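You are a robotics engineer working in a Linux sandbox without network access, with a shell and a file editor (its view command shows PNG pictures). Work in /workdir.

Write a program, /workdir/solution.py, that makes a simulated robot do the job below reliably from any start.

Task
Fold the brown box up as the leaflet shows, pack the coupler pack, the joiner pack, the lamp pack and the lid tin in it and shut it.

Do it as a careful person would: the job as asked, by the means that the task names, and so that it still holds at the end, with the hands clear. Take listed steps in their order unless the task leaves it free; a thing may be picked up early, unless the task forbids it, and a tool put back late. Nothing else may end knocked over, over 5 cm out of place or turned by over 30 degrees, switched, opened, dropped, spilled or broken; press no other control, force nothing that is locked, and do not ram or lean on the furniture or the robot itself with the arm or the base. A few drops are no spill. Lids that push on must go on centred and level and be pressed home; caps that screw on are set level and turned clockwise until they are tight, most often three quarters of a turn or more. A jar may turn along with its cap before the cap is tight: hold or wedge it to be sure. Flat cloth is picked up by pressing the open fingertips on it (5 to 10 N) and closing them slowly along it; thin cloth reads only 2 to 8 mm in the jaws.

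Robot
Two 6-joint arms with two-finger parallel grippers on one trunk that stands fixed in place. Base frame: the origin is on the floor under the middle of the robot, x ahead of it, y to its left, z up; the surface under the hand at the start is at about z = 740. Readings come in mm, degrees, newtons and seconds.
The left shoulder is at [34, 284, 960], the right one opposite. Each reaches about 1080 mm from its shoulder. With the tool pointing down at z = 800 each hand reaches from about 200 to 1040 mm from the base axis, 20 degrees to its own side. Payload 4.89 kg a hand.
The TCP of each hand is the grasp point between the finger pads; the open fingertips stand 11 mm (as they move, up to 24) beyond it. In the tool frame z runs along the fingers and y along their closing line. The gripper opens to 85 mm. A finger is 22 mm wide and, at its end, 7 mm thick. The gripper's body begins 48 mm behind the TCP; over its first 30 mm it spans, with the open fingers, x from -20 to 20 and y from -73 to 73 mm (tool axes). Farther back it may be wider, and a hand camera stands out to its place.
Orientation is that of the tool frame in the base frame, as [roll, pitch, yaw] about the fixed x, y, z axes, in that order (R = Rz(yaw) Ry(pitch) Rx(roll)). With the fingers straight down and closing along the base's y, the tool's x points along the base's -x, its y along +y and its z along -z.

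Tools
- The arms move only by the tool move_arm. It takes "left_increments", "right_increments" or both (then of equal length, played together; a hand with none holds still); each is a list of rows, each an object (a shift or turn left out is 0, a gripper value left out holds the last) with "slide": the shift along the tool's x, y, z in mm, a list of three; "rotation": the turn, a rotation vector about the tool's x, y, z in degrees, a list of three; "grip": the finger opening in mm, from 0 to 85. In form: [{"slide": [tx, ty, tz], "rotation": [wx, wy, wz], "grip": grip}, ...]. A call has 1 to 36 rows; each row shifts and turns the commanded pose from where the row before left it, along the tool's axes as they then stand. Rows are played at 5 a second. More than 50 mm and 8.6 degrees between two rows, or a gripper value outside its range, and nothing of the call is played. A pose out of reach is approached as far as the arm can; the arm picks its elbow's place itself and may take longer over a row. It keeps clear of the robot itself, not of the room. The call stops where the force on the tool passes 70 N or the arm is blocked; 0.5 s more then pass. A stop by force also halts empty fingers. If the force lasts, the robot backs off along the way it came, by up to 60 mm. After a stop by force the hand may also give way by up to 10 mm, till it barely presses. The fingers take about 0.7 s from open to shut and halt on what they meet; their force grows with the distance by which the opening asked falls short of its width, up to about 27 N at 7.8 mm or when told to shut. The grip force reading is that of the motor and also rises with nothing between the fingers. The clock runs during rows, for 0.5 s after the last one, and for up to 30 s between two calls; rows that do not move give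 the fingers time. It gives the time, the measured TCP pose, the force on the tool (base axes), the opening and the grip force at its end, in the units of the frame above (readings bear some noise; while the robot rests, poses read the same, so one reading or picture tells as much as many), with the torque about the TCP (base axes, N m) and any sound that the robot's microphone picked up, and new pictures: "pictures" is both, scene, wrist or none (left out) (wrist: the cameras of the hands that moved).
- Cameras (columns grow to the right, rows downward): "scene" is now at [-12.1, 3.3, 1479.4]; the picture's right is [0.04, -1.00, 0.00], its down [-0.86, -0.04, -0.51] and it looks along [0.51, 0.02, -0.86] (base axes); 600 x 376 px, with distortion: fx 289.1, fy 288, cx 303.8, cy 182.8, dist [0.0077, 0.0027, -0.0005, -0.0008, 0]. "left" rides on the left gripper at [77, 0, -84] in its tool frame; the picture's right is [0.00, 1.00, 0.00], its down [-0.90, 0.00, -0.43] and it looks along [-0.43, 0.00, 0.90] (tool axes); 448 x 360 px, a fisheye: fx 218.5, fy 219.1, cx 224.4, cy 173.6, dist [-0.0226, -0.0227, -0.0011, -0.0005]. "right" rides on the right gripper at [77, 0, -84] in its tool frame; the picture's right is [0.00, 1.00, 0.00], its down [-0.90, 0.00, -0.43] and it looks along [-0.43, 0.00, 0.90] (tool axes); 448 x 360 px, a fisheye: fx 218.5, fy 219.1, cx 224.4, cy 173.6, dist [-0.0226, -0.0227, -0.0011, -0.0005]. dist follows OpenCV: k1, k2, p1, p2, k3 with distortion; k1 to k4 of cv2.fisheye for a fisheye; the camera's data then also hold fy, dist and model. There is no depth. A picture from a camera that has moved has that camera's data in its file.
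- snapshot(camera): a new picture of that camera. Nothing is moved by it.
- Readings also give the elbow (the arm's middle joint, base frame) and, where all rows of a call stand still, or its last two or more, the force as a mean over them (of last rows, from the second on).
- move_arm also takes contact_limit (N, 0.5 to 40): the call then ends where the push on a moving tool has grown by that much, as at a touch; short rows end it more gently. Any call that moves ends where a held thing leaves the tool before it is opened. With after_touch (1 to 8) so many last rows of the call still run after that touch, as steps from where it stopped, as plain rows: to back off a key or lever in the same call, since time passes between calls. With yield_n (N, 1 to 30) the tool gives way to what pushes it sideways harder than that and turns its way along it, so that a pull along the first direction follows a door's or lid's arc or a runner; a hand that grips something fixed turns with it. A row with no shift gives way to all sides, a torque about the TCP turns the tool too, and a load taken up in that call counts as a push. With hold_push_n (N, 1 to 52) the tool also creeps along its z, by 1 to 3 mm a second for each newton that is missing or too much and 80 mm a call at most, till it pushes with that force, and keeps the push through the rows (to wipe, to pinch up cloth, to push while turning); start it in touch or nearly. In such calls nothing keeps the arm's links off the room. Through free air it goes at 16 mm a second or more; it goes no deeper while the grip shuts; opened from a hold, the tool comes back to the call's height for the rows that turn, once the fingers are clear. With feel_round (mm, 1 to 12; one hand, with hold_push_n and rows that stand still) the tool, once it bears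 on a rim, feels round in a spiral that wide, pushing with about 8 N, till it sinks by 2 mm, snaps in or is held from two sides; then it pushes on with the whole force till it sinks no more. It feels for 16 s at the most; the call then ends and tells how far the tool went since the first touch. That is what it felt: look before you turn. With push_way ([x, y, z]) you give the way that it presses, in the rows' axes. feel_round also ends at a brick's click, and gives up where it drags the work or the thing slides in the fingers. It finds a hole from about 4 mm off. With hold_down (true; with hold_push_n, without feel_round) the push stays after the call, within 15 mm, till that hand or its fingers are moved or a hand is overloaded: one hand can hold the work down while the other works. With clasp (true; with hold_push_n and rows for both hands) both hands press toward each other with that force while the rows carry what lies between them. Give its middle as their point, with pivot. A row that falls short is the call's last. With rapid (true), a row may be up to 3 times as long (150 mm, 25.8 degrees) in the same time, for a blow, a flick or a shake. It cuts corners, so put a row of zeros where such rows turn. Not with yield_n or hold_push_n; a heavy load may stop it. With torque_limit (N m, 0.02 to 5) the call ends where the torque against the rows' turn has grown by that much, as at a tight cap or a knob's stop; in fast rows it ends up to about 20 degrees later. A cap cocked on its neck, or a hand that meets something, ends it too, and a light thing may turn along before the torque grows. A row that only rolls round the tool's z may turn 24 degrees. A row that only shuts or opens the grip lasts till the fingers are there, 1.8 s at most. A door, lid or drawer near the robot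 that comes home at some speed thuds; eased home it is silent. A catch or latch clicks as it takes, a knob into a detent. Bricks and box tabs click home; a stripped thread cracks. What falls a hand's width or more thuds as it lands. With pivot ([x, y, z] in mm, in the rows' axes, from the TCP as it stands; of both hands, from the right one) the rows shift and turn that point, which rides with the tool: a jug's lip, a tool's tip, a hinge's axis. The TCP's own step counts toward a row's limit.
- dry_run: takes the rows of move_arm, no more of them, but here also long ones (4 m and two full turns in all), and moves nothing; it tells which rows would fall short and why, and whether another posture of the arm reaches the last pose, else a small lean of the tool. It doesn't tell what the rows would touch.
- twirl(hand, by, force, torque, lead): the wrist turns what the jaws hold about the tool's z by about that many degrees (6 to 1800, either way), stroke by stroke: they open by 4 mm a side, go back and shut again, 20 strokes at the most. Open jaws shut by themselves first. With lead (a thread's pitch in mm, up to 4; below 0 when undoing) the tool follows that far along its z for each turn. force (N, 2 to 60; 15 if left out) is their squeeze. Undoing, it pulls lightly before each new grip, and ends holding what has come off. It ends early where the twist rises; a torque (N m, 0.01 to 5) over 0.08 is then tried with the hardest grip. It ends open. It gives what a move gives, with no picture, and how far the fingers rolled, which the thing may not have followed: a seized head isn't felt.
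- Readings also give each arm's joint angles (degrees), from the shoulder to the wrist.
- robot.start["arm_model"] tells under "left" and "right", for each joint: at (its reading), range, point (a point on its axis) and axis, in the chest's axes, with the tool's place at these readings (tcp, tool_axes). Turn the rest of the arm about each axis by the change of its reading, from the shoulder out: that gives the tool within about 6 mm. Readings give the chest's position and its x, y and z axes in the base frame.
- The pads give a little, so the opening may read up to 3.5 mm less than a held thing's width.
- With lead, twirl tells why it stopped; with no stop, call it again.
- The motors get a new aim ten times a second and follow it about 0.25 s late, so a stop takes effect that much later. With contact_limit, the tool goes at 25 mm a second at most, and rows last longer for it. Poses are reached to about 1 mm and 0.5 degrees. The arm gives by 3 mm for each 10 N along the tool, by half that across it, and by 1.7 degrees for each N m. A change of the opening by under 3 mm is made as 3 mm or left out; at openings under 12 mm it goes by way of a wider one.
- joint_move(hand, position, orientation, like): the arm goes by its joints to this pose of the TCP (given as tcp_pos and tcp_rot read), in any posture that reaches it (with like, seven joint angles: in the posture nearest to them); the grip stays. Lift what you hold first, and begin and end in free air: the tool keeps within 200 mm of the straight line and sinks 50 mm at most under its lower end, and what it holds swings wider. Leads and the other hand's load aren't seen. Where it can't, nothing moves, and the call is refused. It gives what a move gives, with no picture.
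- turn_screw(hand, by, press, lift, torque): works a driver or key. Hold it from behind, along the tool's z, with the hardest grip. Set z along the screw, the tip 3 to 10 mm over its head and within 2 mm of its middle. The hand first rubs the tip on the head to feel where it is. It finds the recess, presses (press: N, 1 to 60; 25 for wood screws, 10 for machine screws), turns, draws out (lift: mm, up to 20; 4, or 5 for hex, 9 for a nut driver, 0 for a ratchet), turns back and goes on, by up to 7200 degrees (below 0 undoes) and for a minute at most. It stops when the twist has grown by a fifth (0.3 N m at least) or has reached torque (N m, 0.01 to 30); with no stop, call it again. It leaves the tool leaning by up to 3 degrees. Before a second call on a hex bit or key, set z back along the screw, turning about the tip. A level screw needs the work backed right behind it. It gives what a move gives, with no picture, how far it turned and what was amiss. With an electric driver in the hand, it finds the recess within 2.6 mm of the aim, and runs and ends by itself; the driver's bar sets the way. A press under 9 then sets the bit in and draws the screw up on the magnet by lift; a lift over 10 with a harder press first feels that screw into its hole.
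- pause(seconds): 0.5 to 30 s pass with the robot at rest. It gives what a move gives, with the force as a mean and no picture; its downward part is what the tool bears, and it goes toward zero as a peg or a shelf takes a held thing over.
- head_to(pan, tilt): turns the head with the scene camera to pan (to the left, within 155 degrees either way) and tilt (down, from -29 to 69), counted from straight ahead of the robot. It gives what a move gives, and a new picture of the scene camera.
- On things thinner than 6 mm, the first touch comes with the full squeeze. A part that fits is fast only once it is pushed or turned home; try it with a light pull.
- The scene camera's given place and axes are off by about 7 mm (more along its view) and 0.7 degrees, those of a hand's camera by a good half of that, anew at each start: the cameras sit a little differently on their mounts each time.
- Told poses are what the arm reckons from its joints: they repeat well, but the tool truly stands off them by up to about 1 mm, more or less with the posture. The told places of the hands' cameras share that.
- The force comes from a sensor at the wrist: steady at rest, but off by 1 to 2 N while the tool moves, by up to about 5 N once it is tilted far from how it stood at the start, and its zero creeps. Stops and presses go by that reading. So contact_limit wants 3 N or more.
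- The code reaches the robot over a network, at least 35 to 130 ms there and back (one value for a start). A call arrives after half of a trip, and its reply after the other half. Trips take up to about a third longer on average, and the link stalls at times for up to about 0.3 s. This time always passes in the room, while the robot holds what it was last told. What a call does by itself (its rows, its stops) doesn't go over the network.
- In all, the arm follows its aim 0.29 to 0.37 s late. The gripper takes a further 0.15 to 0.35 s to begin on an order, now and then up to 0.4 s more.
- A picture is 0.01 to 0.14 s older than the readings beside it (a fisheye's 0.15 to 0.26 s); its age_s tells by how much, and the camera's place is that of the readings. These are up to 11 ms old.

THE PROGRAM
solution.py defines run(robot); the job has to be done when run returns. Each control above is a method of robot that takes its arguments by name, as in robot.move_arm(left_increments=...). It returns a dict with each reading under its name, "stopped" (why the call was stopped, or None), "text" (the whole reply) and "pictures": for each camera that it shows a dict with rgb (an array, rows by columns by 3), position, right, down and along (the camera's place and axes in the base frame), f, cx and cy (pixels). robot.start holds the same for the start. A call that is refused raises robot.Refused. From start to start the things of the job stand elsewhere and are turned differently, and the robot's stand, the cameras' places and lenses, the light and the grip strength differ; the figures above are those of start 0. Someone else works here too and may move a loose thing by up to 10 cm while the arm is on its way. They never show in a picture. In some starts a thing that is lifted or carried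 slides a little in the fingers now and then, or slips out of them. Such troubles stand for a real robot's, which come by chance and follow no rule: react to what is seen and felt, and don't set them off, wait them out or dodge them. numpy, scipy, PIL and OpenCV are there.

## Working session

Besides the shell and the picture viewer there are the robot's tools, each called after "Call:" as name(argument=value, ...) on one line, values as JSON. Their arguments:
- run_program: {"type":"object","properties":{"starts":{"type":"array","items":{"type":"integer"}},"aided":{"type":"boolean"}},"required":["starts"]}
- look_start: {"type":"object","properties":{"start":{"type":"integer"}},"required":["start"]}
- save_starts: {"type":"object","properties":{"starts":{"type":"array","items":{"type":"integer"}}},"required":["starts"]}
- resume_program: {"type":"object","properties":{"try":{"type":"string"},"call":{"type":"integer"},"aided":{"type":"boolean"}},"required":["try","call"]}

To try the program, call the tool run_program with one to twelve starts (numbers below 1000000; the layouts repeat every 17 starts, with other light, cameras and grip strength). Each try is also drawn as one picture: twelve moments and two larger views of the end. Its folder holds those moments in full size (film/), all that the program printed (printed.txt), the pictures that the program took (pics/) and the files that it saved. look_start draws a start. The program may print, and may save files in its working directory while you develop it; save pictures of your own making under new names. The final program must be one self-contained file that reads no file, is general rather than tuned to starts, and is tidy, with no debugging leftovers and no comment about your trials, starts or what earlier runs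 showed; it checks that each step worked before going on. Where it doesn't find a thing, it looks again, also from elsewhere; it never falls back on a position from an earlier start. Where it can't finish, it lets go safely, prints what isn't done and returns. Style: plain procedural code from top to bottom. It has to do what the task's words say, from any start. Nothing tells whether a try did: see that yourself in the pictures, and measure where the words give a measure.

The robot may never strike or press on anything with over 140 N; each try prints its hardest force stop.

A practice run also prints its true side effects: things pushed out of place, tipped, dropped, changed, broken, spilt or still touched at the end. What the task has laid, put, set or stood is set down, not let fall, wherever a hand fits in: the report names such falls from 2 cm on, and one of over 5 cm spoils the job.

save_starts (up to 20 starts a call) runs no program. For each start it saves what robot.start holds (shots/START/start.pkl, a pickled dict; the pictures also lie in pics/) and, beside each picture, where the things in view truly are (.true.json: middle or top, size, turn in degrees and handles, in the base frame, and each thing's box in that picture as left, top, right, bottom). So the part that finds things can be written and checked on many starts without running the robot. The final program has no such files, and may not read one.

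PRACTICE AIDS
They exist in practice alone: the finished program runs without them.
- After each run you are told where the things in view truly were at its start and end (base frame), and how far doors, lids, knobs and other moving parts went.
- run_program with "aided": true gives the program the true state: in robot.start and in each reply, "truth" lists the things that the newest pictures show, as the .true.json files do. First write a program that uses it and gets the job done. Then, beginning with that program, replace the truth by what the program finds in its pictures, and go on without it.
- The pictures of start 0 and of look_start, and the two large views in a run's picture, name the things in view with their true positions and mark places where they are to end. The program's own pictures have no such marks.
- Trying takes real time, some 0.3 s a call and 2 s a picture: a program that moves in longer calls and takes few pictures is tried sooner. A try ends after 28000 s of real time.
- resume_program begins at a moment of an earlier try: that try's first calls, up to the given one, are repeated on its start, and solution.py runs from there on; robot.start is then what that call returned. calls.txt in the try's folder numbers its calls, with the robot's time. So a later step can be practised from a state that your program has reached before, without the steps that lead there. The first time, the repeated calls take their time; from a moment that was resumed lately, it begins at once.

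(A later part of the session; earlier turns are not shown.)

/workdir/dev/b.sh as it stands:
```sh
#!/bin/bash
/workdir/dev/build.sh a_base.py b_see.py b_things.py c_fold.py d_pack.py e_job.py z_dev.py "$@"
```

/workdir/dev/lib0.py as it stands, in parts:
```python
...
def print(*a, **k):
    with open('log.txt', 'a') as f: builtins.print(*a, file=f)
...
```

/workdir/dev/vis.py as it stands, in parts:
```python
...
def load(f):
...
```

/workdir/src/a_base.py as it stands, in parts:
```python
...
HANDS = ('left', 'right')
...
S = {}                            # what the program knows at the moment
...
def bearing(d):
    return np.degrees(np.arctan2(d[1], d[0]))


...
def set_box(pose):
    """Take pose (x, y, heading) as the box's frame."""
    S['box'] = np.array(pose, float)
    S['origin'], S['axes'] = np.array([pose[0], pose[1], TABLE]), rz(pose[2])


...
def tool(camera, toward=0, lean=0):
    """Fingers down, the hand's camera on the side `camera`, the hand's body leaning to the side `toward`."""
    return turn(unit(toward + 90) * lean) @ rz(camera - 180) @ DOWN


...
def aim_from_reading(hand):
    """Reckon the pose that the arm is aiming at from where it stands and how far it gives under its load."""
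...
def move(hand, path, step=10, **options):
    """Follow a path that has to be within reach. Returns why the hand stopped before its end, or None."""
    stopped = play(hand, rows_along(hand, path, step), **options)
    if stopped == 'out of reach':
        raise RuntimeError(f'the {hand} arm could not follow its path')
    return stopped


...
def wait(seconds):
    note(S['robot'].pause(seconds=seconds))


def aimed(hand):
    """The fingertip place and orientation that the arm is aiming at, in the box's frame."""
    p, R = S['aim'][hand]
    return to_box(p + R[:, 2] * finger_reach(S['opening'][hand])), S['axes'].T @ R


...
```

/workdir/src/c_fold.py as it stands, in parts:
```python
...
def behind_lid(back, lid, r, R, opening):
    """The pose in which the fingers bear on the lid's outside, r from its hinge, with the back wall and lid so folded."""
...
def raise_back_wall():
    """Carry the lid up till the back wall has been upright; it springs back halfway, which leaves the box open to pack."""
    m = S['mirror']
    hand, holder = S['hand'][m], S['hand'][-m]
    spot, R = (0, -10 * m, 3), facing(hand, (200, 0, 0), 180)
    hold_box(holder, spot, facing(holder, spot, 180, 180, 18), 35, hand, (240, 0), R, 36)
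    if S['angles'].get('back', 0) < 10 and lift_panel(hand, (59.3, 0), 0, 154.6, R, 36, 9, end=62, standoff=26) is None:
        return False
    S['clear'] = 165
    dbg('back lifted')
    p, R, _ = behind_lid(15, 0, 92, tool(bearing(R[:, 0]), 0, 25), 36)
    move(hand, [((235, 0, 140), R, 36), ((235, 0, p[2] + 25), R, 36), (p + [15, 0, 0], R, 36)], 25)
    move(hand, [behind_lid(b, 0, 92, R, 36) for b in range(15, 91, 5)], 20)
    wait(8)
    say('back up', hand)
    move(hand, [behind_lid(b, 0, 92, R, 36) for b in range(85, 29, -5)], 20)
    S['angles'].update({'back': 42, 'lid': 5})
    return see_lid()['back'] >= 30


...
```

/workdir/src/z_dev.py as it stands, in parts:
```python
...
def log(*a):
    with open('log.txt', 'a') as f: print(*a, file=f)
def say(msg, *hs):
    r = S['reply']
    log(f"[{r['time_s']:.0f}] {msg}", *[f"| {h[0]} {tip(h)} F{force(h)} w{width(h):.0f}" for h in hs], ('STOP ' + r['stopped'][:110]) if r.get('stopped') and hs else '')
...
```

```bash
cd /workdir && cat src/d_pack.py src/e_job.py src/z_dev.py src/r_resume.py src/x.py; cat dev/build.sh dev/sum.sh dev/margins.sh dev/last.sh
```

```text
# ---------------------------------------------------------------- moving the things

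def room_for_hand(points, place, camera, opening):
    """How far these points stay from an upright hand that comes straight down on a place."""
    x, y, z = ((points - place) @ rz(camera)).T
    back = np.interp(z, [35, 45, 75, 105], [11, 16, 20, 42])
    front = np.where(z > 75, 110, back)
    half = np.interp(z, [30, 42, 70], [opening / 2 + 7, opening / 2 + 12, 73])
    return np.hypot(np.maximum(np.maximum(x - front, -back - x), 0), np.maximum(np.abs(y) - half, 0)).min()


def obstacles(name):
    """Points on all that stands up from the table near the box, except this thing."""
    points = np.concatenate([panel_points(S['angles'])] + [rim(n) for n in S['things'] if n != name])
    return points[points[:, 2] > 6]


def hand_for(name):
    """The hand on the thing's side, unless that can't reach it, or can't turn its camera away from the lid over the box."""
    at = S['things'][name][:2]
    near = 'left' if at[1] > S['box'][1] else 'right'
    return max(near, other(near), key=lambda hand: (wrist_room(hand, (0, 0, 0), tool(180)) > 22,
                                                    -max(np.linalg.norm(at - ARM_AXIS[hand]), 900)))


def best_grasp(hand, name):
    """The camera's side, the thing's span between the jaws and their opening; end to end, wherever there is room for that."""
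    (place, heading), (length, breadth, _) = thing(name), THINGS[name]['size']
    points = obstacles(name)
    sides = [(heading + a, length if a % 180 else breadth) for a in range(0, 360, 90 if length > breadth else 15)]

    def merit(grasp):
        camera, span, opening = grasp
        room = room_for_hand(points, place, camera, opening)
        return (wrist_room(hand, place, tool(camera)) > 15, min(room, 3), span,
                min(room, 15) + (opening - span) - 10 * cosd(camera + S['box'][2]))

    return max([(camera, span, span + gap) for camera, span in sides for gap in (18, 9)], key=merit)


def pick_up(hand, name):
    """Grip a thing where it lies. Returns its span between the jaws, or None if it isn't in them."""
    for _ in range(5):
        (place, heading), (camera, span, opening) = thing(name), best_grasp(hand, name)
        travel(hand, place + UP * 62, tool(camera), opening, 40)
        if not sight_thing(look(hand), name, S['things'][name], 150):
            search_for(name)
            park(other(hand))
        elif np.linalg.norm(thing(name)[0][:2] - tip(hand)[:2]) < 8 and abs(wrap(thing(name)[1] - heading, 180)) < 12:
            break
    else:
        return None
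    compare(name)
    place, R = thing(name)[0], tool(camera + wrap(thing(name)[1] - heading, 180))
    move(hand, [(place + UP * 62, R, opening)])
    stopped = move(hand, [(place + UP * 6, R, opening)], 5, contact_limit=5)
    say('down', hand)
    if not stopped or tip(hand)[2] < 10:
        move(hand, [(place + UP * 5.5, R, span)])
        S['carried'] = name
        grip(hand, span - 9)
        say(f'gripped {span}', hand)
        if abs(width(hand) - span + 1) < 4:
            return span
        S['carried'] = None
        move(hand, [(place + UP * 6, R, opening)])
    rise(hand, 62)
    return None


def carry(hand, span, path):
    """Take the held thing along a path of (fingertip place, orientation). Returns whether it is still held."""
    for place, R in path:
        for _ in range(2):
            stopped = move(hand, [(place, R, span - 9)], 20)
            if abs(width(hand) - span) > 6:
                say('lost', hand)
                return False
            if not stopped:
                break
    return True


def set_down(hand, span):
    """Lower the held thing till it bears, and let go. Returns whether it was set down flat."""
    place, R = aimed(hand)
    for _ in range(3):
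        move(hand, [((place[0], place[1], -2), R, span - 9)], 4, contact_limit=4)
        if tip(hand)[2] < 22 or abs(width(hand) - span) > 6:
            break
    say('set down', hand)
    held, place = abs(width(hand) - span) <= 6, tip(hand)
    move(hand, [(place, R, span + 6)])
    move(hand, [((place[0], place[1], 64), R, span + 6)], 12)
    S['carried'] = None
    return held and place[2] < 22


def free_place(name):
    """The nearest place on bare table that is well away from the flat blank and from the other things."""
    grid = plane(S['things'][name], 420, 6.0)
    votes = 0
    for view in S['survey']:
        masks = colours(view)
        bare = masks['brown'] - masks['white'] - masks['red'] - masks['green'] - masks['blue']
        votes = votes + np.nan_to_num(sample(bare, project(view, grid)))
    distance = np.linalg.norm(grid[..., :2] - S['things'][name][:2], axis=2)
    bare = ndimage.distance_transform_edt(np.pad((votes > 0) | (distance < 45), 1))[1:-1, 1:-1] * 6 > 44
    bare &= np.abs(np.linalg.norm(grid[..., :2], axis=2) - 600) < 330
    taken = np.concatenate([panel_points({})] + [rim(n) for n in S['things'] if n != name])
    places = to_box(grid[bare])
    room = KDTree(taken[:, :2]).query(places[:, :2])[0]
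    places, room = (a[(np.abs(places[:, 1]) > 140) | (np.abs(places[:, 0] - 48) > 205)] for a in (places, room))
    if not len(places):
        raise RuntimeError(f'there is no free place for the {name}')
    return places[np.argmin(np.linalg.norm(places - thing(name)[0], axis=1) + 12 * np.maximum(75 - room, 0))]


def put_aside(hand, name, span):
    """Carry the held thing to a free place, as low as what lies between allows, and set it down."""
    start, R = aimed(hand)
    goal = free_place(name)
    log('    aside', name, start, goal)
    points = obstacles(name)
    beside = KDTree(np.linspace(start, goal, 40)[:, :2]).query(points[:, :2])[0] < 55
    height = max([19, *points[beside, 2]]) + 18
    if carry(hand, span, [((p[0], p[1], height), R) for p in (start, goal)]):
        set_down(hand, span)
        S['things'][name][:2] = to_base(goal)[:2]
    else:
        lost_hold(hand, name)


def lost_hold(hand, name):
    """The thing has slipped out of the jaws: it will be looked for under where they are."""
    S['carried'] = None
    S['things'][name][:2] = to_base(tip(hand))[:2]
    place, R = aimed(hand)
    move(hand, [((place[0], place[1], max(place[2], 64)), R, S['opening'][hand])], 15)


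def clear_away(name):
    """Move a thing that lies where the fingers have to work."""
    hand = hand_for(name)
    park(other(hand))
    span = pick_up(hand, name)
    if span:
        put_aside(hand, name, span)
    park(hand)


# ---------------------------------------------------------------- packing

def way_to_box(start, held, slot):
    """A low path from where a thing was picked up to over its place in the box, keeping the hand clear of the lid."""
    (u, v, _), low = start, [start[:2]]
    if u > 60:
        wide = np.sign(v) * max(abs(v), 212)
        low += [(u, wide), (20, wide)]
    gate = np.clip(low[-1], [-115, -150], [60, 150])
    return [((*p, LOW), held) for p in low + [gate]] + [((*gate, OVER_WALL), held), ((*slot, OVER_WALL), tool(180))]


def pack(name):
    """Put a thing in its place in the box. Returns whether it was then seen to lie there."""
    hand, slot = hand_for(name), np.array(THINGS[name]['slot'], float)
    park(other(hand))
    span = pick_up(hand, name)
    if not span:
        return False
    if span < THINGS[name]['size'][0]:
        put_aside(hand, name, span)
        return False
    path = way_to_box(*aimed(hand), slot)
    for _ in range(4):
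        if not carry(hand, span, path):
            lost_hold(hand, name)
            return False
        moved = find_box()
        sighting = spot_thing(S['views'][HANDS.index(hand)], name, to_base(tip(hand)), 35, OVER_WALL - 6)
        off = to_box([*sighting[1][:2], 0])[:2] - slot if sighting else tip(hand)[:2] - slot
        say(f'over slot, off {off} {bool(sighting)}', hand)
        path = [((*(tip(hand)[:2] - off), OVER_WALL), tool(180))]
        if moved < 8:
            break
    if not carry(hand, span, path):
        lost_hold(hand, name)
        return False
    flat = set_down(hand, span)
    S['things'][name][:2] = to_base([*slot, 0])[:2]
    seen = sight_thing(look(hand), name, S['things'][name], 55)
    compare(name)
    return flat and seen and np.linalg.norm(thing(name)[0][:2] - slot) < 14


def lying_in_box():
    """The things that are seen from above to lie in the box, clear of where the flap and the wings will go."""
    hand = S['hand'][-S['mirror']]
    park(*HANDS)
    find_box()
    travel(hand, (77, 0, 175), tool(180), 85, 40)
    views = look(hand)
    seen = [name for name in THINGS if sight_thing(views, name, S['origin'], 100)]
    for name in THINGS:
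        compare(name)
    return {name for name in seen if (np.abs(rim(name)[:, :2] - [5, 0]) < [53, 86]).all()}


def pack_all():
    for _ in range(3):
        for name in THINGS:
            for _ in range(6):
                if name not in S['packed'] and pack(name):
                    S['packed'].add(name)
        S['packed'] = lying_in_box()
        if len(S['packed']) == len(THINGS):
            return True
    return False


# ---------------------------------------------------------------- the job

def choose_hands():
    """Each hand works on the side of the box nearer to it; the mirror says on which side the one that faces the front isn't."""
    left_side = 1 if cosd(S['box'][2]) > 0 else -1
    S['hand'] = {left_side: 'left', -left_side: 'right'}
    S['mirror'] = left_side if sind(S['box'][2] - 6) > 0 else -left_side
    return True


def steps():
    return [
        ('find the box and the things', lambda: survey() or choose_hands()),
        ('fold the first side up', lambda: fold_side(-S['mirror'])),
        ('fold the second side up', lambda: fold_side(S['mirror'])),
        ('fold the first two ears in', lambda: fold_ears(S['mirror'])),
        ('fold the other two ears in', lambda: fold_ears(-S['mirror'])),
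        ('fold the front wall up', crease_front),
        ('roll the inner wall over and click its tabs home', roll_front),
        ('fold the flap up', fold_flap),
        ('fold the first wing up', lambda: fold_wing(S['mirror'])),
        ('fold the second wing up', lambda: fold_wing(-S['mirror'])),
        ('raise the back wall', raise_back_wall),
        ('pack the things', pack_all),
        ('shut the lid', shut_lid),
    ]


def let_go():
    """Set down what is held and take both hands away."""
    for hand in HANDS:
        if S['opening'][hand] < width(hand) - 3:
            if S['carried']:
                set_down(hand, width(hand))
            else:
                grip(hand, min(width(hand) + 18, 85))
        rise(hand, S['clear'])


def run(robot):
    S.update(robot=robot, clicks=0, aim={}, clear=SAFE, margin=6, angles={}, things={}, packed=set(), carried=None)
    set_box((450, 0, 0))
    note(robot.start)
    S['opening'] = {hand: min(85.0, width(hand)) for hand in HANDS}
    for hand in HANDS:
        aim_from_reading(hand)
    todo = steps()
    todo = dev_start(todo)
    failures = 0
    while todo and failures < 3:
        say(f'=== {todo[0][0]}')
        try:
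            done = todo[0][1]()
        except (RuntimeError, robot.Refused) as trouble:
            print(f'Trouble while trying to {todo[0][0]}: {trouble}')
            log('TROUBLE', trouble)
            done = False
        if done:
            todo, failures = todo[1:], 0
        else:
            failures += 1
            dbg('FAILED', 'left right scene')
            let_go()
    if todo:
        print('Not done:', '; '.join(what for what, _ in todo))
        log('NOT DONE', todo[0][0])
    else:
        print('The box is folded, packed and shut.')
    dbg('end', 'left right scene')


# ---------------------------------------------------------------- DEV
import pickle
np.set_printoptions(precision=1, suppress=True, linewidth=200)
def log(*a):
    with open('log.txt', 'a') as f: print(*a, file=f)
def say(msg, *hs):
    r = S['reply']
    log(f"[{r['time_s']:.0f}] {msg}", *[f"| {h[0]} {tip(h)} F{force(h)} w{width(h):.0f}" for h in hs], ('STOP ' + r['stopped'][:110]) if r.get('stopped') and hs else '')
def log_stop(rows):
    if 'changed by' not in S['reply']['stopped']: say('!!', *rows)
def log_lean(hand, shift, gap):
    n = np.linalg.norm(shift)
    if n > 1 and n > S.get('leaned', 0) + 4: log('    lean', hand, shift, f'gap {np.linalg.norm(gap):.0f}')
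    S['leaned'] = max(n, S.get('leaned', 0)) if n > 1 else 0
def log_short(reply):
    ls = [l[:200] for l in reply['text'].splitlines() if 'short' in l or 'reach' in l]
    if ls: log('   ~~', ls)
SHORT = lambda n: ''.join(w[0] for w in n[10:].split()).upper() if n[10:] not in ('lid', 'lid flap') else n[10:].split()[-1]
def snap(cams):
    T = {}; pics = {}
    for c in cams:
        r = S['robot'].snapshot(camera=c); pics[c] = r['pictures'][c]
        for t in r.get('truth', []): T[t['name']] = t
    S['T'] = T
    return T, pics
def look(*cameras):
    wait(0.5)
    old = S.get('T', {}); T, pics = snap(cameras)
    if cameras == ('scene',): S['T'] = {**old, **T}
    S['n'] = S.get('n', 0) + 1
    pickle.dump({'pics': pics, 'T': T, 'box': S['box'], 'angles': dict(S['angles']), 'mount': dict(S.get('mount', {})), 'things': dict(S['things']), 't': S['reply']['time_s']}, open(f"d{S['n']:03d}.pkl", 'wb'))
    return [as_view(pics[c], c) for c in cameras]
def creases(T):
    return ' '.join(f"{SHORT(n)}={t['now']:.0f}" for n, t in sorted(T.items()) if 'now' in t and 'box' in n and abs(t['now']) > 1.5)
def box_error(T):
    b = T.get('brown box')
    return np.append(-to_box(b['centre'])[:2], wrap(S['box'][2] - b['yaw'] - 90, 180)) if b and 'centre' in b else None
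def compare(name, share=None, old=None):
    T = S.get('T', {})
    if name == 'box':
        e = box_error(T); c = creases(T)
        log(f"    find d{S['n']} {share:.2f} moved {S['box'] - old} err {e}", 'BAD' if e is not None and np.abs(e * [1, 1, 2]).max() > 2.6 else '', c if c != S.get('c') and 'folds' in S.get('last', 'folds') else ''); S['c'] = c
    elif name in S['things']:
        t = T.get(name); p, h = thing(name)
        log(f"    {name} d{S['n']} {p[:2]} {wrap(h, 180):.0f}", *((f"err {p[:2] - to_box(t['centre'])[:2]} {wrap(S['things'][name][2] - t['yaw'], 180) * (name != 'lid tin'):.0f} z{t['centre'][2] - 740:.0f}",) if t and 'centre' in t else ()))
def dbg(msg, cams='scene'):
    if 'truth' not in S['robot'].start and msg not in ('end', 'FAILED'): return
    T, _ = snap(cams.split())
    log('    ', msg, creases(T), box_error(T))
def dev_start(todo):
    return todo
def resume(heading, clear=SAFE):
    set_box((450, 0, heading))
    T, _ = truth(HANDS + ('scene',)); from_truth(T); S['T0'] = T
    left_side = 1 if cosd(S['box'][2]) > 0 else -1
    S['hand'] = {left_side: 'left', -left_side: 'right'}
    S['mirror'] = left_side if sind(S['box'][2] - 6) > 0 else -left_side
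    S['clear'] = clear
    for hand in HANDS: aim_from_reading(hand)
    return S['mirror']


import re
def one_rows(hand, path):
    p0, R0 = S['aim'][hand]; rows = []
    for place, R, opening in path:
        R1 = S['axes'] @ R; p1 = to_base(place) - R1[:, 2] * finger_reach(opening)
        rows.append({'slide': ((p1 - p0) @ R0).tolist(), 'rotation': turn_of(R0.T @ R1).tolist(), 'grip': opening}); p0, R0 = p1, R1
    return rows
def short(hand, path):
    t = S['robot'].dry_run(**{hand + '_increments': one_rows(hand, path)})['text']
    m = re.search(r'row ([\d, ]+)\(row \d+: ([^;]*)', t)
    return ([int(x) for x in m.group(1).replace(',', ' ').split()], m.group(2)) if m else ([], t[:60])


def dev_start(todo):
    set_box((0, 0, 0))
    travel('left', (400, 650, 250), tool(90), 85)
    set_box((470, -22, -151.5))
    R = facing('right', (200, 0, 0), 180); log('camera', bearing(R[:, 0]))
    for cam in (0, 180):
      for lean in (0, 10, 18, 25):
        out = []
        for z in (0, 22, 47, 70, 100):
            us = np.arange(150, 330, 5)
            rows, why = short('right', [((u, 0, z), tool(cam, 0, lean), 36) for u in us])
            out.append(f'{z}:{us[rows[0]-1] if rows else None}{why[18:24] if rows else ""}')
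        log(cam, lean, out)
    return []
#!/bin/bash
cd /workdir/src; cat "$@" > ../solution.py; python3 -m py_compile ../solution.py && python3 -m pyflakes ../solution.py 2>/dev/null
#!/bin/bash
for x in /workdir/runs/$1*; do echo "## $x $(tail -1 $x/printed.txt)"; grep -h 'lean\|~~\|TROUBLE\|FAILED\|BAD\|NOT DONE\|lost\|blocked\|no edge\|aside\| end ' $x/log.txt | cut -c1-${2:-190} | head -${3:-25}; done; date
for k in "'side'" "'ear'" "'wing'" flap "front top inner [[]" "front top inner (" back; do echo -n "$k: "; grep -h "folds.*$k" /workdir/runs/$1*/log.txt | sed 's/.*\[//; s/\]//' | awk '{m=-999; for(i=2;i<=NF;i++) if($i>m) m=$i; printf "%d ", $1-m} END{print ""}'; done
#!/bin/bash
d=$(ls -d /workdir/runs/* | tail -${1:-1}); for x in $d; do echo $x; cat $(find $x -name log.txt); tail -5 $x/printed.txt; done; date
```

```bash
cd /workdir && ls runs | tail -14 && grep -n -B8 -A14 'no edge' runs/056_start18/log.txt | cut -c1-230 | head -70; grep -n '~~' -B6 runs/056_start18/log.txt | cut -c1-260 | head -30
```

```text
054_start0
055_start18
055_start19
055_start21
055_start24
055_start29
055_start30
056_start18
056_start20
056_start22
056_start23
056_start25
056_start26
057_start18
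108-[531] overfolded | r [171.3  72.1   9.4] F[-0.6  0.6  2. ] w14 
109-    find d31 0.84 moved [-1.7 -0.3 -0.2] err [-1.2  0.3  0.2]  LBE=89 LFE=90 LLW=95 LS=89 flap=80 RBE=88 WT=78
110-    folds ('wing', 1) [84 64 64 63 64]
111-[545] === fold the second wing up 
112-    find d32 0.89 moved [-0.6 -0.3 -0. ] err [-0.6  0.3  0.2]  LBE=89 LLW=95 LS=89 flap=80 RBE=88 RS=89 WT=78
113-[554] hold | r [159.3  35.    5.2] F[ 4.9 -1.7 29.9] w21 
114-    find d33 0.72 moved [-0.1 -0.5 -0.1] err [0.6 0.3 0.1]  IW=101 LBE=89 LLW=95 LS=89 flap=80 RBE=88 RS=89
115-[567] !! | l [ 172.  -134.5    0.5] F[-0.3 -0.3  0.4] w14 STOP stopped in row 2 (left hand): the force on the tool passed its limit at 70 N (the readings are from after the 
116:[573] no edge | l [ 172.3 -124.7    0.4] F[-0.4 -7.1  9.4] w14 
117-    find d34 0.81 moved [ 5.4 -5.5  0.9] err [-1.3 -0.4  0. ]  LBE=89 LLW=95 flap=80 RBE=88 RFE=90 RS=89 WT=78
118-    find d35 0.80 moved [-0.2  0.  -0.3] err [-1.2 -0.5 -0.3]  LBE=89 LLW=95 flap=80 RBE=88 RS=89 WT=78
119-    folds ('wing', -1) [46 48 50 53 58]
120-     FAILED LBE=89 LLW=95 flap=80 RBE=88 RS=89 WT=78 [-1.2 -0.5 -0.3]
121-[589] === fold the second wing up 
122-    find d36 0.90 moved [-1.3 -0.9  0.2] err [ 0.4 -0.3 -0.1]  LBE=89 LLW=95 LS=89 flap=80 RBE=88 RS=89 WT=78
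123-[602] hold | r [159.3  34.6   5.1] F[ 3.7 -2.2 29. ] w21 
124-    find d37 0.75 moved [ 2.4  0.9 -0.1] err [-2.2  0.  -0.2]  IW=101 LBE=89 LLW=95 LS=89 flap=80 RBE=88 RS=89
125-[614] catch, edge off 0.3 | l [ 172.2 -134.5    0.6] F[  0.9 -11.1   6.1] w14 
126-[618] lifted | l [ 172.5 -102.2   35.2] F[-0.5 -3.5  2.3] w14 
127-[629] overfolded | l [172.  -71.9   9.9] F[-0.2 -0.4  3.2] w14 
128-[636] !! | r [162.8  35.1  48.1] F[-0.4  0.  -1.2] w20 STOP stopped in row 3 (right hand): the held thing left the tool; the commanded pose is now the measured one
129-    find d38 0.90 moved [ 0.1 -0.9  0.8] err [-1.8  0.9  0.7]  LBE=89 LLW=95 flap=80 RBE=88 RLW=95 RS=89 WT=77
130-    folds ('wing', -1) [84 65 66 63 60]
134-    find d40 0.71 moved [ 0.5 -0.9  0.2] err [0.2 2.  0.4]  FW=90 IW=102 LBE=89 LS=89 flap=80 RBE=88 RS=89 WT=77
135-[669] catch, edge off -1.1 | r [223.8  -0.3   0.3] F[9.1 2.  4.2] w36 
136-[672] lifted | r [139.4  -0.  135.5] F[1.9 1.9 0.2] w36 
137-     back lifted BW=14 FW=90 IW=102 LBE=89 LS=89 lid=4 flap=80 RBE=88 RS=89 WT=77 [1.1 1.5 0.4]
138-    lean right [10.7 20.7] gap 385
139-    lean right [50.6 24.9] gap 376
140:   ~~ ["right hand out of reach, approached as far as the arm can: row 8 (row 8: the arm would meet the robot's body; short by 23.0 mm and 1.0 degrees)"]
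--
148-    find d43 0.50 moved [ 0.1 -1.3  0.9] err [0.6 0.4 0.7]  BW=14 FW=90 IW=102 LBE=89 LS=88 lid=4 flap=80 RBE=88 RS=88 WT=77
149-[713] catch, edge off -4.8 | r [220.1  -0.2   0.3] F[9.2 1.1 8.4] w36 
150-[716] lifted | r [136.   -0.1 135.5] F[ 0.4  1.1 -0.9] w36 
151-     back lifted BW=17 FW=90 IW=102 LBE=89 LS=88 lid=4 flap=80 RBE=88 RS=88 WT=77 [ 1.4 -0.1  0.7]
152-    lean right [11.1 20.9] gap 386
153-    lean right [46.1 25. ] gap 377
154:   ~~ ["right hand out of reach, approached as far as the arm can: row 8 (row 8: the arm would meet the robot's body; short by 23.0 mm and 1.0 degrees)"]
--
162-    find d46 0.45 moved [ 0.3 -0.6  0.2] err [0.3 0.8 0.5]  BW=17 FW=90 IW=102 LBE=89 LS=88 lid=4 flap=80 RBE=88 RS=88 WT=77
163-[754] catch, edge off -6.7 | r [218.2  -0.7   0.1] F[8.8 1.3 4.4] w36 
164-[757] lifted | r [133.8  -0.4 136. ] F[ 0.8  0.7 -0.2] w36 
165-     back lifted BW=19 FW=90 IW=102 LBE=89 LS=88 lid=4 flap=80 RBE=88 RS=88 WT=77 [1.2 0.3 0.5]
166-    lean right [10.7 20. ] gap 385
167-    lean right [43.5 24.2] gap 376
168:   ~~ ["right hand out of reach, approached as far as the arm can: row 8 (row 8: the arm would meet the robot's body; short by 23.0 mm and 1.0 degrees)"]
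```

```bash
cd /workdir && grep -n -B6 -A8 '!!' runs/055_start18/log.txt | cut -c1-230 | head -90; ls runs/056_start18 | head -20; grep -n 'force\|stop' runs/056_start18/calls.txt | head
```

```text
8-    find d8 0.75 moved [-0.2  0.6 -0.2] err [-1.5 -0.4  0.4]  
9-[58] hold | r [-0.7 44.6  5.2] F[ 4.8 -0.6 25.3] w21 
10-    find d9 0.68 moved [ 0.7 -1.8 -0.1] err [-1.2  1.4  0.3]  
11-[70] catch, edge off 1.5 | l [   0.1 -149.     0.6] F[  0.8 -10.3   5.3] w50 
12-[73] lifted | l [   0.3 -109.1   44.6] F[-0.2 -2.4  1.7] w50 
13-[96] overfolded | l [  0.1 -81.5  25.2] F[-0.5 -4.5  1.5] w50 
14:[103] !! | r [ 0.2 43.  48. ] F[-0.1 -0.2 -0.7] w20 STOP stopped in row 3 (right hand): the held thing left the tool; the commanded pose is now the measured one
15-    find d10 0.84 moved [0.2 0.4 0.5] err [-0.7  0.7  0.7]  RS=81
16-    folds ('side', -1) [90 88 62 43 29]
17-[108] === fold the second side up 
18-    find d11 0.84 moved [ 0.4  0.  -0.2] err [-1.1  0.9  0.6]  
19-[117] hold | l [ -0.4 -44.9   5.4] F[ 2.  -4.2 24.7] w21 
20-    find d12 0.69 moved [-0.  -0.9  0. ] err [0.3 1.2 0.6]  
21-[132] catch, edge off -1.2 | r [ -0.4 146.3   0.2] F[ 1.2 12.8  1.7] w50 
22-[135] lifted | r [ -0.5 105.5  44.4] F[-1.5  3.5  1.2] w50 
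23-[157] overfolded | r [-0.6 78.8 25.4] F[-0.7  4.8  1.9] w50 
24:[164] !! | l [ -0.2 -45.9  47.9] F[ 0.2  0.4 -0.7] w20 STOP stopped in row 3 (left hand): the held thing left the tool; the commanded pose is now the measured one
25-    find d13 0.86 moved [0.2 1.7 0.1] err [-0.7 -0.1  0.7]  LS=81 RS=81
26-    folds ('side', 1) [95 93 69 53 43]
27-[169] === fold the first two ears in 
28-    find d14 0.88 moved [ 0.3 -0.5 -0.1] err [-0.7  0.4  0.6]  
29-[179] hold | l [ -0.2 -44.3   5.6] F[ 2.2 -3.9 25.6] w21 
30-    find d15 0.74 moved [ 0.2 -0.7  0. ] err [-0.6  1.2  0.6]  
31-[193] ear | r [-29.2  65.3  11.5] F[-1.   0.7 -0.6] w0 
32-[207] ear | r [29.7 65.3 11.3] F[-0.5  0.3 -0.4] w0 
33:[220] !! | l [ -0.4 -45.9  48.6] F[-0.5  0.4 -0.7] w20 STOP stopped in row 3 (left hand): the held thing left the tool; the commanded pose is now the measured one
34-    find d16 0.86 moved [-0.   0.6 -0. ] err [-0.5 -0.7  0.6]  LBE=89 LS=81 RS=81
35-    folds ('side', 1) [100  83  76  58  43]
36-    folds ('ear', 1, -1) [85 78 75 68 71]
37-    folds ('ear', 1, 1) [86 75 73 72 74]
38-[224] === fold the other two ears in 
39-    find d17 0.85 moved [ 0.4 -0.3 -0. ] err [-0.6 -0.3  0.6]  LBE=89 LFE=88 LS=81 RS=81
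40-[235] hold | r [-0.8 45.6  5.2] F[ 4.6 -1.6 25.3] w21 
41-    find d18 0.81 moved [ 0.5 -0.  -0.3] err [-1.  -0.   0.3]  
--
55-     inner IW=85 LBE=89 LFE=88 LS=81 RBE=88 RFE=88 RS=81 WT=4 [-1.4  0.3  0.7]
56-[333] catch, edge off 0.5 | l [-121.8    0.1    0.6] F[-8.7  0.9  3.2] w36 
57-[337] lifted | l [-77.8   0.1  50.8] F[-3.3 -0.2  2.3] w36 
58-    find d22 0.79 moved [-1.3 -0.5 -0.4] err [-0.   0.1  0.4]  FW=38 IW=86 LBE=89 LFE=88 LS=81 RBE=88 RFE=88 RS=81 WT=4
59-    folds front top inner [38 16 17]
60-[343] === roll the inner wall over and click its tabs home 
61:[345] !! | r [21.9 12.5 44.4] F[-0.1  0.2 -1.3] w20 STOP stopped in row 3 (right hand): the held thing left the tool; the commanded pose is now the measured one
62-    find d23 0.79 moved [ 0.1 -0.1  0.1] err [-0.1  0.2  0.5]  
63-[353] hold | r [19.2 12.4  6.2] F[ 3.1  0.1 37.6] w22 
64-    find d24 0.72 moved [-0.4  0.  -0.1] err [0.3 0.  0.4]  
65-[365] straddle | l [-70.1 -15.7  33.7] F[-0.4  0.2  0.2] w75 
66-[367] scooped | l [-40.6 -15.1  59.5] F[-4.2 -0.8  0.3] w64 
67-[369] (-62, 35, 42, 40) | l [-48.  -14.7  50.1] F[-2.8  0.4  1.6] w40 
68-[371] (-62, 35, 33, 38) | l [-46.4 -14.8  46. ] F[-2.7  0.9 -1.4] w38 
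69-[372] (-62, 35, 19, 33) | l [-47.  -14.5  41.4] F[-2.  -0.1  0.8] w32 
70:[374] !! | l [-48.5 -15.1  37. ] F[-0.6  0.3  2.6] w34 STOP stopped in row 3 (left hand): the held thing left the tool; the commanded pose is now the measured one
71-[374] (-61.5, 34, 3, 26) | l [-48.5 -15.1  37. ] F[-0.6  0.3  2.6] w34 STOP stopped in row 3 (left hand): the held thing left the tool; the commanded pose is now the measured one
72-[375] (-61.3, 27, 0, 21) | l [-49.6 -15.   33.8] F[ 3.  -2.1 14.4] w24 
73-[377] (-61, 22, 0, 16) | l [-51.1 -15.1  29.4] F[ 6.6 -3.1 16.6] w21 
74-[378] (-61, 19, 0, 12) | l [-53.7 -14.9  24.5] F[ 4.3 -2.6 11.7] w15 
75-[380] (-61, 17, 0, 8) | l [-56.  -15.1  22.2] F[ 3.5 -0.7 11.1] w11 
76-[382] (-60, 16, 0, 3) | l [-56.9 -14.9  21.4] F[ 5.8 -0.5 11.8] w9 
77-[383] (-59.5, 14.5, 0, 0) | l [-56.9 -14.9  21.3] F[ 8.8 -2.6 15.2] w9 
78:[384] !! | r [19.1 12.4 38. ] F[-0.2  0.1 -0.8] w20 STOP stopped in row 3 (right hand): the held thing left the tool; the commanded pose is now the measured one
79-[390] press clicks 0 | r [-60.8  65.   53.3] F[ 5.4 -6.2 41.6] w0 | l [-58.8 -14.7  21. ] F[-2.3  2.4  0. ] w9 
80-[391] grip 6 clicks 0 | r [-61.1  65.1  53.2] F[ 5.1 -5.6 43.9] w0 | l [-58.7 -14.6  21. ] F[-2.2  2.2  0.1] w9 
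81-[393] grip 9 clicks 0 | r [-61.   64.9  53. ] F[ 4.2 -6.1 42. ] w0 | l [-58.3 -14.9  21.4] F[1.9 0.9 0. ] w11 
82-[394] grip 12 clicks 0 | r [-61.   64.9  52.9] F[ 3.7 -5.8 41.7] w0 | l [-58.4 -14.8  21.4] F[ 1.4  0.9 -1.4] w11 
83-[396] grip 0 clicks 0 | r [-60.9  65.1  52.7] F[ 3.5 -5.2 41.7] w0 | l [-58.6 -14.8  21.4] F[-3.   2.3 -0.1] w9 
84-[397] press clicks 0 | r [-61.6  65.4  52.4] F[ 5.9 -6.6 51. ] w0 | l [-58.8 -14.7  21.3] F[-3.6  3.   0.6] w10 
85-[400] grip 6 clicks 0 | r [-62.2  65.5  51.9] F[ 4.1 -6.2 49.9] w0 | l [-59.5 -14.3  21.1] F[-1.9  2.6  0.6] w10 
86-[401] grip 9 clicks 2 | r [-62.4  65.8  51.9] F[ 2.5 -4.9 50.2] w0 | l [-59.3 -14.2  21. ] F[-1.   1.3 -1.1] w10 
--
90-    find d26 0.85 moved [ 0.  -0.4 -0. ] err [ 0.3  0.3 -0.1]  LBE=88 LS=89 RBE=88 RS=89 WT=78
91-[424] hold | l [119.8   0.4   7. ] F[ 6.1 -5.2 38.5] w22 
92-    find d27 0.73 moved [-0.3  0.4  0.1] err [ 0.4 -0.2  0. ]  IW=101 LBE=88 LS=89 RBE=88 RS=89 WT=78
93-[440] catch, edge off 0.2 | r [259.8  -0.6   0.3] F[13.5 -0.3 10. ] w36 
94-[443] lifted | r [225.4  -0.2  34.5] F[2.9 0.8 1.5] w36 
95-[460] overfolded | r [203.2  -0.2  21.8] F[1.3 1.2 2.5] w36 
96:[469] !! | l [119.8  -0.4  46. ] F[-0.2  0.  -1. ] w20 STOP stopped in row 3 (left hand): the held thing left the tool; the commanded pose is now the measured one
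97-    find d28 0.89 moved [ 3.   0.3 -0.2] err [ 0.3 -0.4 -0.2]  LBE=88 LS=89 flap=79 RFE=90 RS=89 WT=78
98-    folds flap [115  84  81  75  65]
99-[474] === fold the first wing up 
100-    find d29 0.75 moved [0.6 0.1 0.2] err [-0.3 -0.3 -0. ]  LBE=88 LS=89 flap=79 RBE=88 RS=89 WT=78
101-[485] hold | l [159.9 -34.6   5.4] F[ 0.9 -6.4 29.7] w21 
102-    find d30 0.64 moved [-4.2 -3.3 -0.2] err [ 5.   0.6 -0.2] BAD IW=101 LBE=88 LS=89 flap=79 RBE=88 RS=89
103-[497] catch, edge off -0.3 | r [171.7 133.9   0.4] F[ 0.5 11.6  1.5] w14 
104-[500] lifted | r [172.  102.7  36. ] F[-1.   4.3  2. ] w14 
105-[511] overfolded | r [171.9  71.8   9.2] F[0.  1.1 1.8] w14 
106:[518] !! | l [155.  -36.   46.6] F[-0.3 -0.4 -0.3] w20 STOP stopped in row 3 (left hand): the held thing left the tool; the commanded pose is now the measured one
107-    find d31 0.87 moved [ 3.8  3.  -0.3] err [ 0.2 -0.2 -0.5]  LBE=88 LLW=95 LS=89 flap=79 RBE=88 RFE=90 RS=89 WT=78
108-    folds ('wing', 1) [90 85 79 75 75]
109-[523] === fold the second wing up 
110-    find d32 0.84 moved [-0.1 -0.2  0. ] err [ 0.4 -0.1 -0.4]  LBE=88 LLW=95 LS=89 flap=79 RBE=88 RS=89 WT=78
111-[533] hold | r [159.8  34.7   5. ] F[ 4.2 -2.5 29.7] w22 
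calls.txt
d001.pkl
d002.pkl
d003.pkl
d004.pkl
d005.pkl
d006.pkl
d007.pkl
d008.pkl
d009.pkl
d010.pkl
d011.pkl
d012.pkl
d013.pkl
d014.pkl
d015.pkl
d016.pkl
d017.pkl
d018.pkl
d019.pkl
```

```bash
cd /workdir && grep -h -B3 -A3 '70 N' runs/055_start18/log.txt | cut -c1-200; grep -l '70 N' runs/0[45]*/log.txt; grep -h 'catch' runs/05[256]*/log.txt | awk '{print $0}' | sed 's/.*| . \[//; s/\] F\[/ /; s/\].*//' | awk '{printf "%s/%s ", $3, $6} END{print ""}'
```

```text
    find d37 0.69 moved [0.2 1.2 0. ] err [ 0.8  0.4 -0. ]  BW=5 FW=90 IW=101 LBE=88 LLW=95 LS=89 lid=3 RBE=88 RS=89 WT=78
[617] hold | l [ 0.2 -9.   5.9] F[ 6.4 -5.3 33.8] w21 
    find d38 0.62 moved [ 0.5 -0.8  0.1] err [0.3 0.5 0.1]  BW=5 FW=90 IW=101 LBE=88 LS=89 lid=3 flap=79 RBE=88 RS=89 WT=78
[630] !! | r [229.5  -0.2   0.2] F[-1.   1.3  1. ] w36 STOP stopped in row 2 (right hand): the force on the tool passed its limit at 70 N (the readings are from after the
[631] !! | r [222.8  -0.1   0.2] F[-0.5  1.1  0. ] w36 STOP stopped in row 1 (right hand): the force on the tool passed its limit at 70 N (the readings are from after the
[636] no edge | r [215.8  -0.5   0.1] F[4.5 0.3 6.4] w36 
     FAILED BW=5 FW=90 IW=101 LBE=88 LS=89 lid=4 flap=79 RBE=88 RS=89 WT=78 [8.3 0.6 0.1]
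[642] === raise the back wall 
runs/055_start18/log.txt
runs/056_start18/log.txt
0.4/4.6 0.2/3.1 0.6/4.1 0.5/6.6 0.8/-0.5 0./4.7 0.6/3.3 0.1/0.3 0.5/5.1 0./2.1 0.8/0.1 0.7/0.6 0.4/7.1 0.2/1.7 0.6/8.5 0.1/4.1 -0.1/7.4 0.6/-0.1 0.4/4.4 0.3/4.6 0.2/6. 0.3/1.5 0.3/5.3 0.4/3.6 0.8/6.1 -5.2/-0.7 0.3/3.6 1.1/0.6 0.8/4.9 0.2/5.5 0.8/3.1 0.8/3.1 0.8/2.6 0.7/0.7 0.3/6.6 0.4/4.8 0.4/3.7 0.5/0.8 0.5/5.4 0.2/2. 0.4/2.6 -0./3.5 0.3/5.4 -0.3/10. -0.2/5.6 0.8/-0.5 0./6.5 -0.3/4.5 -0.2/1.1 0.6/5.3 0.2/1.7 0.7/2.6 0.6/3.2 0.3/10. 0.4/1.5 0.7/8.6 0.3/3.8 0.3/3.1 0.4/3.2 0.6/4.8 0.2/10.5 0.4/5.9 0.6/0.9 0.6/3.2 0.3/4.7 0.3/0.8 0.5/1.6 0.2/7.5 0.4/7.6 0.4/4. 0.5/1.5 0.3/5.3 1.1/2.8 0.3/4.1 0.6/3.4 0.7/5.6 0.3/3.6 0.1/5.6 1./1.4 0.9/4. 0.4/4.8 0.9/2.4 0.5/2.8 0.6/5. 0.2/7. 0.3/6.6 0.3/0.9 0.5/5. 0.4/4.8 0.4/1.7 0.4/1.2 0.8/7.9 0.4/6.2 0.4/4.9 0.8/1.7 0.7/7.4 0.5/0.9 0.7/3.9 0.5/6.9 0.3/2.3 0.7/2.3 0.7/3.1 0.5/7.2 0.4/1.4 0.6/6.1 0.3/4.2 0.3/8.4 0.1/4.4 0.4/4. 0.2/3.1 0.3/6.6 0.1/3.3 0.6/0.3 0.5/4.2 0.2/4.9 0.2/2.4 0.4/5. 0.5/3.4 0.4/8.9 0.3/4. 0.7/0.5 0.3/3.2 0.2/2.7 0.5/3.2 0.4/3.4 0.4/3. 0.3/4.3 0.1/3.5 0.5/0.3 0.4/4.2 0.1/2.3 -0./1.1 0.6/2.9 0.3/3.4 0.5/6.5 0.4/3.7 0.2/0.6 0.3/2.3 0.4/5.4 0./0.6 0.4/1.8 0.6/3.7 0.4/4.8 0.5/6.5 1.1/1.4 0.9/4.5 0.3/0.3 1./2.6 
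```

```bash
cd /workdir && ls runs/056_start18 | grep -v pkl; ls runs/056_start18/film | head -20; grep -n '56[0-9]\.\|57[0-3]\.' runs/056_start18/calls.txt | cut -c1-260
```

```text
calls.txt
film
film.png
log.txt
pics
printed.txt
solution.py
00_0s.png
01_33s.png
02_75s.png
03_124s.png
04_189s.png
05_268s.png
06_394s.png
07_545s.png
08_674s.png
09_718s.png
10_759s.png
11_766s.png
323:323 560.4 s move_arm
324:324 562.9 s move_arm
325:325 563.8 s move_arm
326:326 564.7 s move_arm
327:327 565.6 s move_arm
328:328 566.9 s move_arm
329:329 568.6 s move_arm
330:330 569.5 s move_arm
331:331 570.4 s move_arm
332:332 571.3 s move_arm
333:333 572.2 s move_arm
334:334 573.1 s move_arm
```

View /workdir/runs/056_start18/film/07_545s.png

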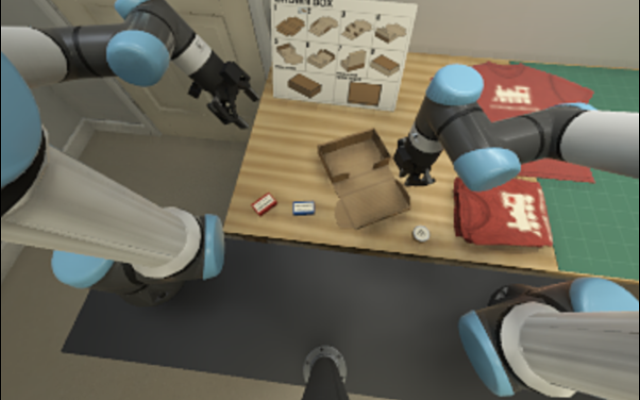

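```bash
cd /workdir && cat runs/056_start18/printed.txt | tail -5; sed -n 318,336p runs/056_start18/calls.txt
```

```text
Trouble while trying to raise the back wall: the right arm could not follow its path
Trouble while trying to raise the back wall: the right arm could not follow its path
Trouble while trying to raise the back wall: the right arm could not follow its path
Not done: raise the back wall; pack the things; shut the lid
318 554.3 s move_arm
319 556.8 s move_arm
320 557.9 s pause
321 558.3 s snapshot
322 558.4 s snapshot
323 560.4 s move_arm
324 562.9 s move_arm
325 563.8 s move_arm
326 564.7 s move_arm
327 565.6 s move_arm
328 566.9 s move_arm
329 568.6 s move_arm
330 569.5 s move_arm
331 570.4 s move_arm
332 571.3 s move_arm
333 572.2 s move_arm
334 573.1 s move_arm
335 574.2 s move_arm
336 576.0 s move_arm
```

```bash
cd /workdir && python3 -c "
import pickle
d=pickle.load(open('runs/056_start18/d034.pkl','rb')); print(d['box'], d['things'])"
cat > src/x.py <<'EOF'


def dev_start(todo):
    set_box(BOX)
    S['opening']['left'] = 14
    for hand in HANDS: aim_from_reading(hand)
    say('start', 'left', 'right')
    p, R = aimed('left')
    for k in range(4):
        move('left', [((p[0], -133.2, p[2]), R, 14)], 4)
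        say('moved', 'left', 'right'); log(S['reply']['text'][:600] if S['reply']['stopped'] else '')
        move('left', [(p, R, 14)], 4)
        say('back', 'left', 'right')
    return []
EOF
python3 - <<'EOF'
import pickle
d=pickle.load(open('/workdir/runs/056_start18/d034.pkl','rb'))
s=open('/workdir/src/x.py').read().replace('BOX', repr([float(a) for a in d['box']]))
open('/workdir/src/x.py','w').write(s)
EOF
dev/b.sh x.py
```

```text
[ 472.58266397  -19.5213553  -151.88530291] {'coupler pack': array([293.6847058 , 212.67871002,  48.01278305]), 'lid tin': array([ 252.38680274, -219.52248963,    0.        ]), 'joiner pack': array([290.38336199, 105.56778992,  99.46232224]), 'lamp pack': array([ 557.41813585, -226.87997818,   90.        ])}
```

Call:
resume_program(try="056_start18", call=327, aided=true)

```text
start 18: the program ran to its end; ended at 575 s after 11 calls; force stops 0; side effects: spares box lid is still touched; picture: runs/058_start18/film.png
truly, at the start (base frame, mm): brown box middle [463.0, -20.0, 741.0], turned 118.0 degrees; coupler pack middle [286.0, 218.0, 749.0], turned 138.0 degrees; brown box inside top [462.0, -20.0, 743.0], turned 118.0 degrees; joiner pack middle [288.0, 105.0, 749.0], turned -80.0 degrees; lamp pack middle [556.0, -216.0, 749.0], turned -88.0 degrees; lid tin middle [251.0, -219.0, 749.0], turned -34.0 degrees; brown box left side middle [518.0, -120.0, 741.0], turned to 0.0 degrees (shut 90.0, open 0.0); brown box left back ear middle [446.0, -158.0, 741.0], turned to 0.0 degrees (shut 90.0, open 0.0); brown box left front ear middle [592.0, -80.0, 741.0], turned to -0.0 degrees (shut 90.0, open 0.0); brown box right front ear middle [483.0, 121.0, 741.0], turned to -0.0 degrees (shut 90.0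, open 0.0); brown box left lid wing middle [371.0, -187.0, 741.0], turned to 0.0 degrees (shut 90.0, open 0.0); brown box inner wall middle [580.0, 44.0, 741.0], turned to 0.0 degrees (shut 90.0, open 0.0); brown box wall top middle [558.0, 32.0, 741.0], turned to -0.0 degrees (shut 90.0, open 0.0); brown box right side middle [409.0, 81.0, 741.0], turned to 0.0 degrees (shut 90.0, open 0.0); brown box front wall middle [535.0, 19.0, 741.0], turned to -0.0 degrees (shut 90.0, open 0.0); folded red t-shirt middle [340.0, -437.0, 771.0], turned 1.0 degrees
truly, at the end (base frame, mm): brown box middle [473.0, -19.0, 742.0], turned 118.0 degrees; coupler pack middle [286.0, 218.0, 749.0], turned 138.0 degrees; joiner pack middle [288.0, 105.0, 749.0], turned -80.0 degrees; lamp pack middle [556.0, -216.0, 749.0], turned -88.0 degrees; lid tin middle [251.0, -219.0, 749.0], turned -34.0 degrees; brown box right lid wing middle [282.0, -5.0, 741.0], turned to 0.1 degrees (shut 90.0, open 0.0); brown box left lid wing middle [372.0, -171.0, 758.0], turned to 95.1 degrees (shut 90.0, open 0.0); brown box lid middle [333.0, -94.0, 741.0], turned to 0.1 degrees (shut 90.0, open 0.0); brown box lid flap middle [283.0, -122.0, 759.0], turned to 79.5 degrees (shut 90.0, open 0.0); brown box back wall middle [401.0, -58.0, 741.0], turned to -0.2 degrees (shut 90.0, open 0.0); brown box left back ear middle [455.0, -105.0, 765.0], turned to 89.0 degrees (shut 90.0, open 0.0); brown box right back ear middle [391.0, 12.0, 765.0], turned to 87.6 degrees (shut 90.0, open 0.0); brown box left side middle [516.0, -100.0, 764.0], turned to 88.6 degrees (shut 90.0, open 0.0); brown box right side middle [429.0, 62.0, 764.0], turned to 88.6 degrees (shut 90.0, open 0.0); brown box inner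 wall middle [519.0, 5.0, 766.0], turned to 101.4 degrees (shut 90.0, open 0.0); brown box wall top middle [522.0, 7.0, 787.0], turned to 77.5 degrees (shut 90.0, open 0.0)
truly, parts that move: brown box left side turns from 90 (shut) to 0 (open) degrees: 0 at the start, 0 to 135.9 on the way, 88.6 at the end; brown box left back ear turns from 90 (shut) to 0 (open) degrees: 0 at the start, -2.9 to 156.5 on the way, 89 at the end; brown box left front ear turns from 90 (shut) to 0 (open) degrees: -0 at the start, -3 to 155.5 on the way, 89.6 at the end; brown box right front ear turns from 90 (shut) to 0 (open) degrees: -0 at the start, -3.3 to 153.1 on the way, 89.6 at the end; brown box left lid wing turns from 90 (shut) to 0 (open) degrees: 0 at the start, 0 to 165.9 on the way, 95.1 at the end; brown box inner wall turns from 90 (shut) to 0 (open) degrees: 0 at the start, 0 to 144.7 on the way, 101.4 at the end; brown box wall top turns from 90 (shut) to 0 (open) degrees: -0 at the start, -0 to 79.9 on the way, 77.5 at the end; brown box right side turns from 90 (shut) to 0 (open) degrees: 0 at the start, 0 to 136 on the way, 88.6 at the end
The box is folded, packed and shut.
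```

```bash
cd /workdir && cat runs/058_start18/log.txt | cut -c1-700
```

```text
[566] start | l [ 172.2 -139.6    0.5] F[ 1.4 -1.6  5.8] w14 | r [158.6  35.    4.9] F[ 5.5 -2.6 33.4] w22 
[567] moved | l [ 172.2 -134.4    0.5] F[-0.5 -5.5  7.1] w14 | r [158.5  35.1   4.9] F[ 5.6 -2.  32.8] w22 

[568] back | l [ 172.  -137.1    0.7] F[0.4 2.6 5.2] w14 | r [158.6  35.1   4.9] F[ 5.6 -2.5 33.3] w22 
[569] moved | l [ 171.8 -134.3    0.6] F[ 0.3 -6.5  7.7] w14 | r [158.6  35.2   4.9] F[ 5.3 -2.5 33.2] w22 

[570] back | l [ 171.9 -138.     0.6] F[-0.3  2.3  4.7] w14 | r [158.6  35.2   4.9] F[ 5.7 -2.  33. ] w22 
[571] moved | l [ 171.7 -134.3    0.5] F[-1.  -5.9  6.7] w14 | r [158.5  35.2   4.9] F[ 5.4 -2.1 32.6] w22 

[572] back | l [ 171.9 -137.5    0.7] F[0.3 2.5 4.9] w14 | r [158.5  35.2   4.9] F[ 5.9 -2.4 33.2] w22 
[573] moved | l [ 171.9 -134.3    0.4] F[ 0.1 -7.1  8.2] w14 | r [158.5  35.2   4.9] F[ 5.6 -2.1 32.9] w22 

[574] back | l [ 171.7 -137.3    0.7] F[-1.   2.7  5. ] w14 | r [158.5  35.2   4.9] F[ 5.5 -1.9 33.3] w22 
     end IW=101 LBE=89 LLW=95 LS=89 flap=80 RBE=88 RS=89 WT=78 [0.6 0.3 0.1]
```

```bash
cd /workdir && python3 - <<'EOF'
s=open('src/c_fold.py').read()
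old=s[s.index("    p, R, _ = behind_lid(15, 0, 92, tool(bearing(R[:, 0]), 0, 25), 36)"):s.index("    S['angles'].update({'back': 42, 'lid': 5})")]
new='''    arc = [behind_lid(b, 0, 92, tool(bearing(R[:, 0]), 0, min(4 + 0.55 * b, 25)), 36) for b in range(15, 91, 5)]
    p, R, _ = arc[0]
    move(hand, [((235, 0, 140), R, 36), ((235, 0, p[2] + 25), R, 36), (p + [15, 0, 0], R, 36)], 25)
    move(hand, arc, 20)
    wait(8)
    say('back up', hand)
    move(hand, arc[:2:-1], 20)
'''
s=s.replace(old,new)
open('src/c_fold.py','w').write(s)
EOF
dev/b.sh
```

```text
(no output)
```

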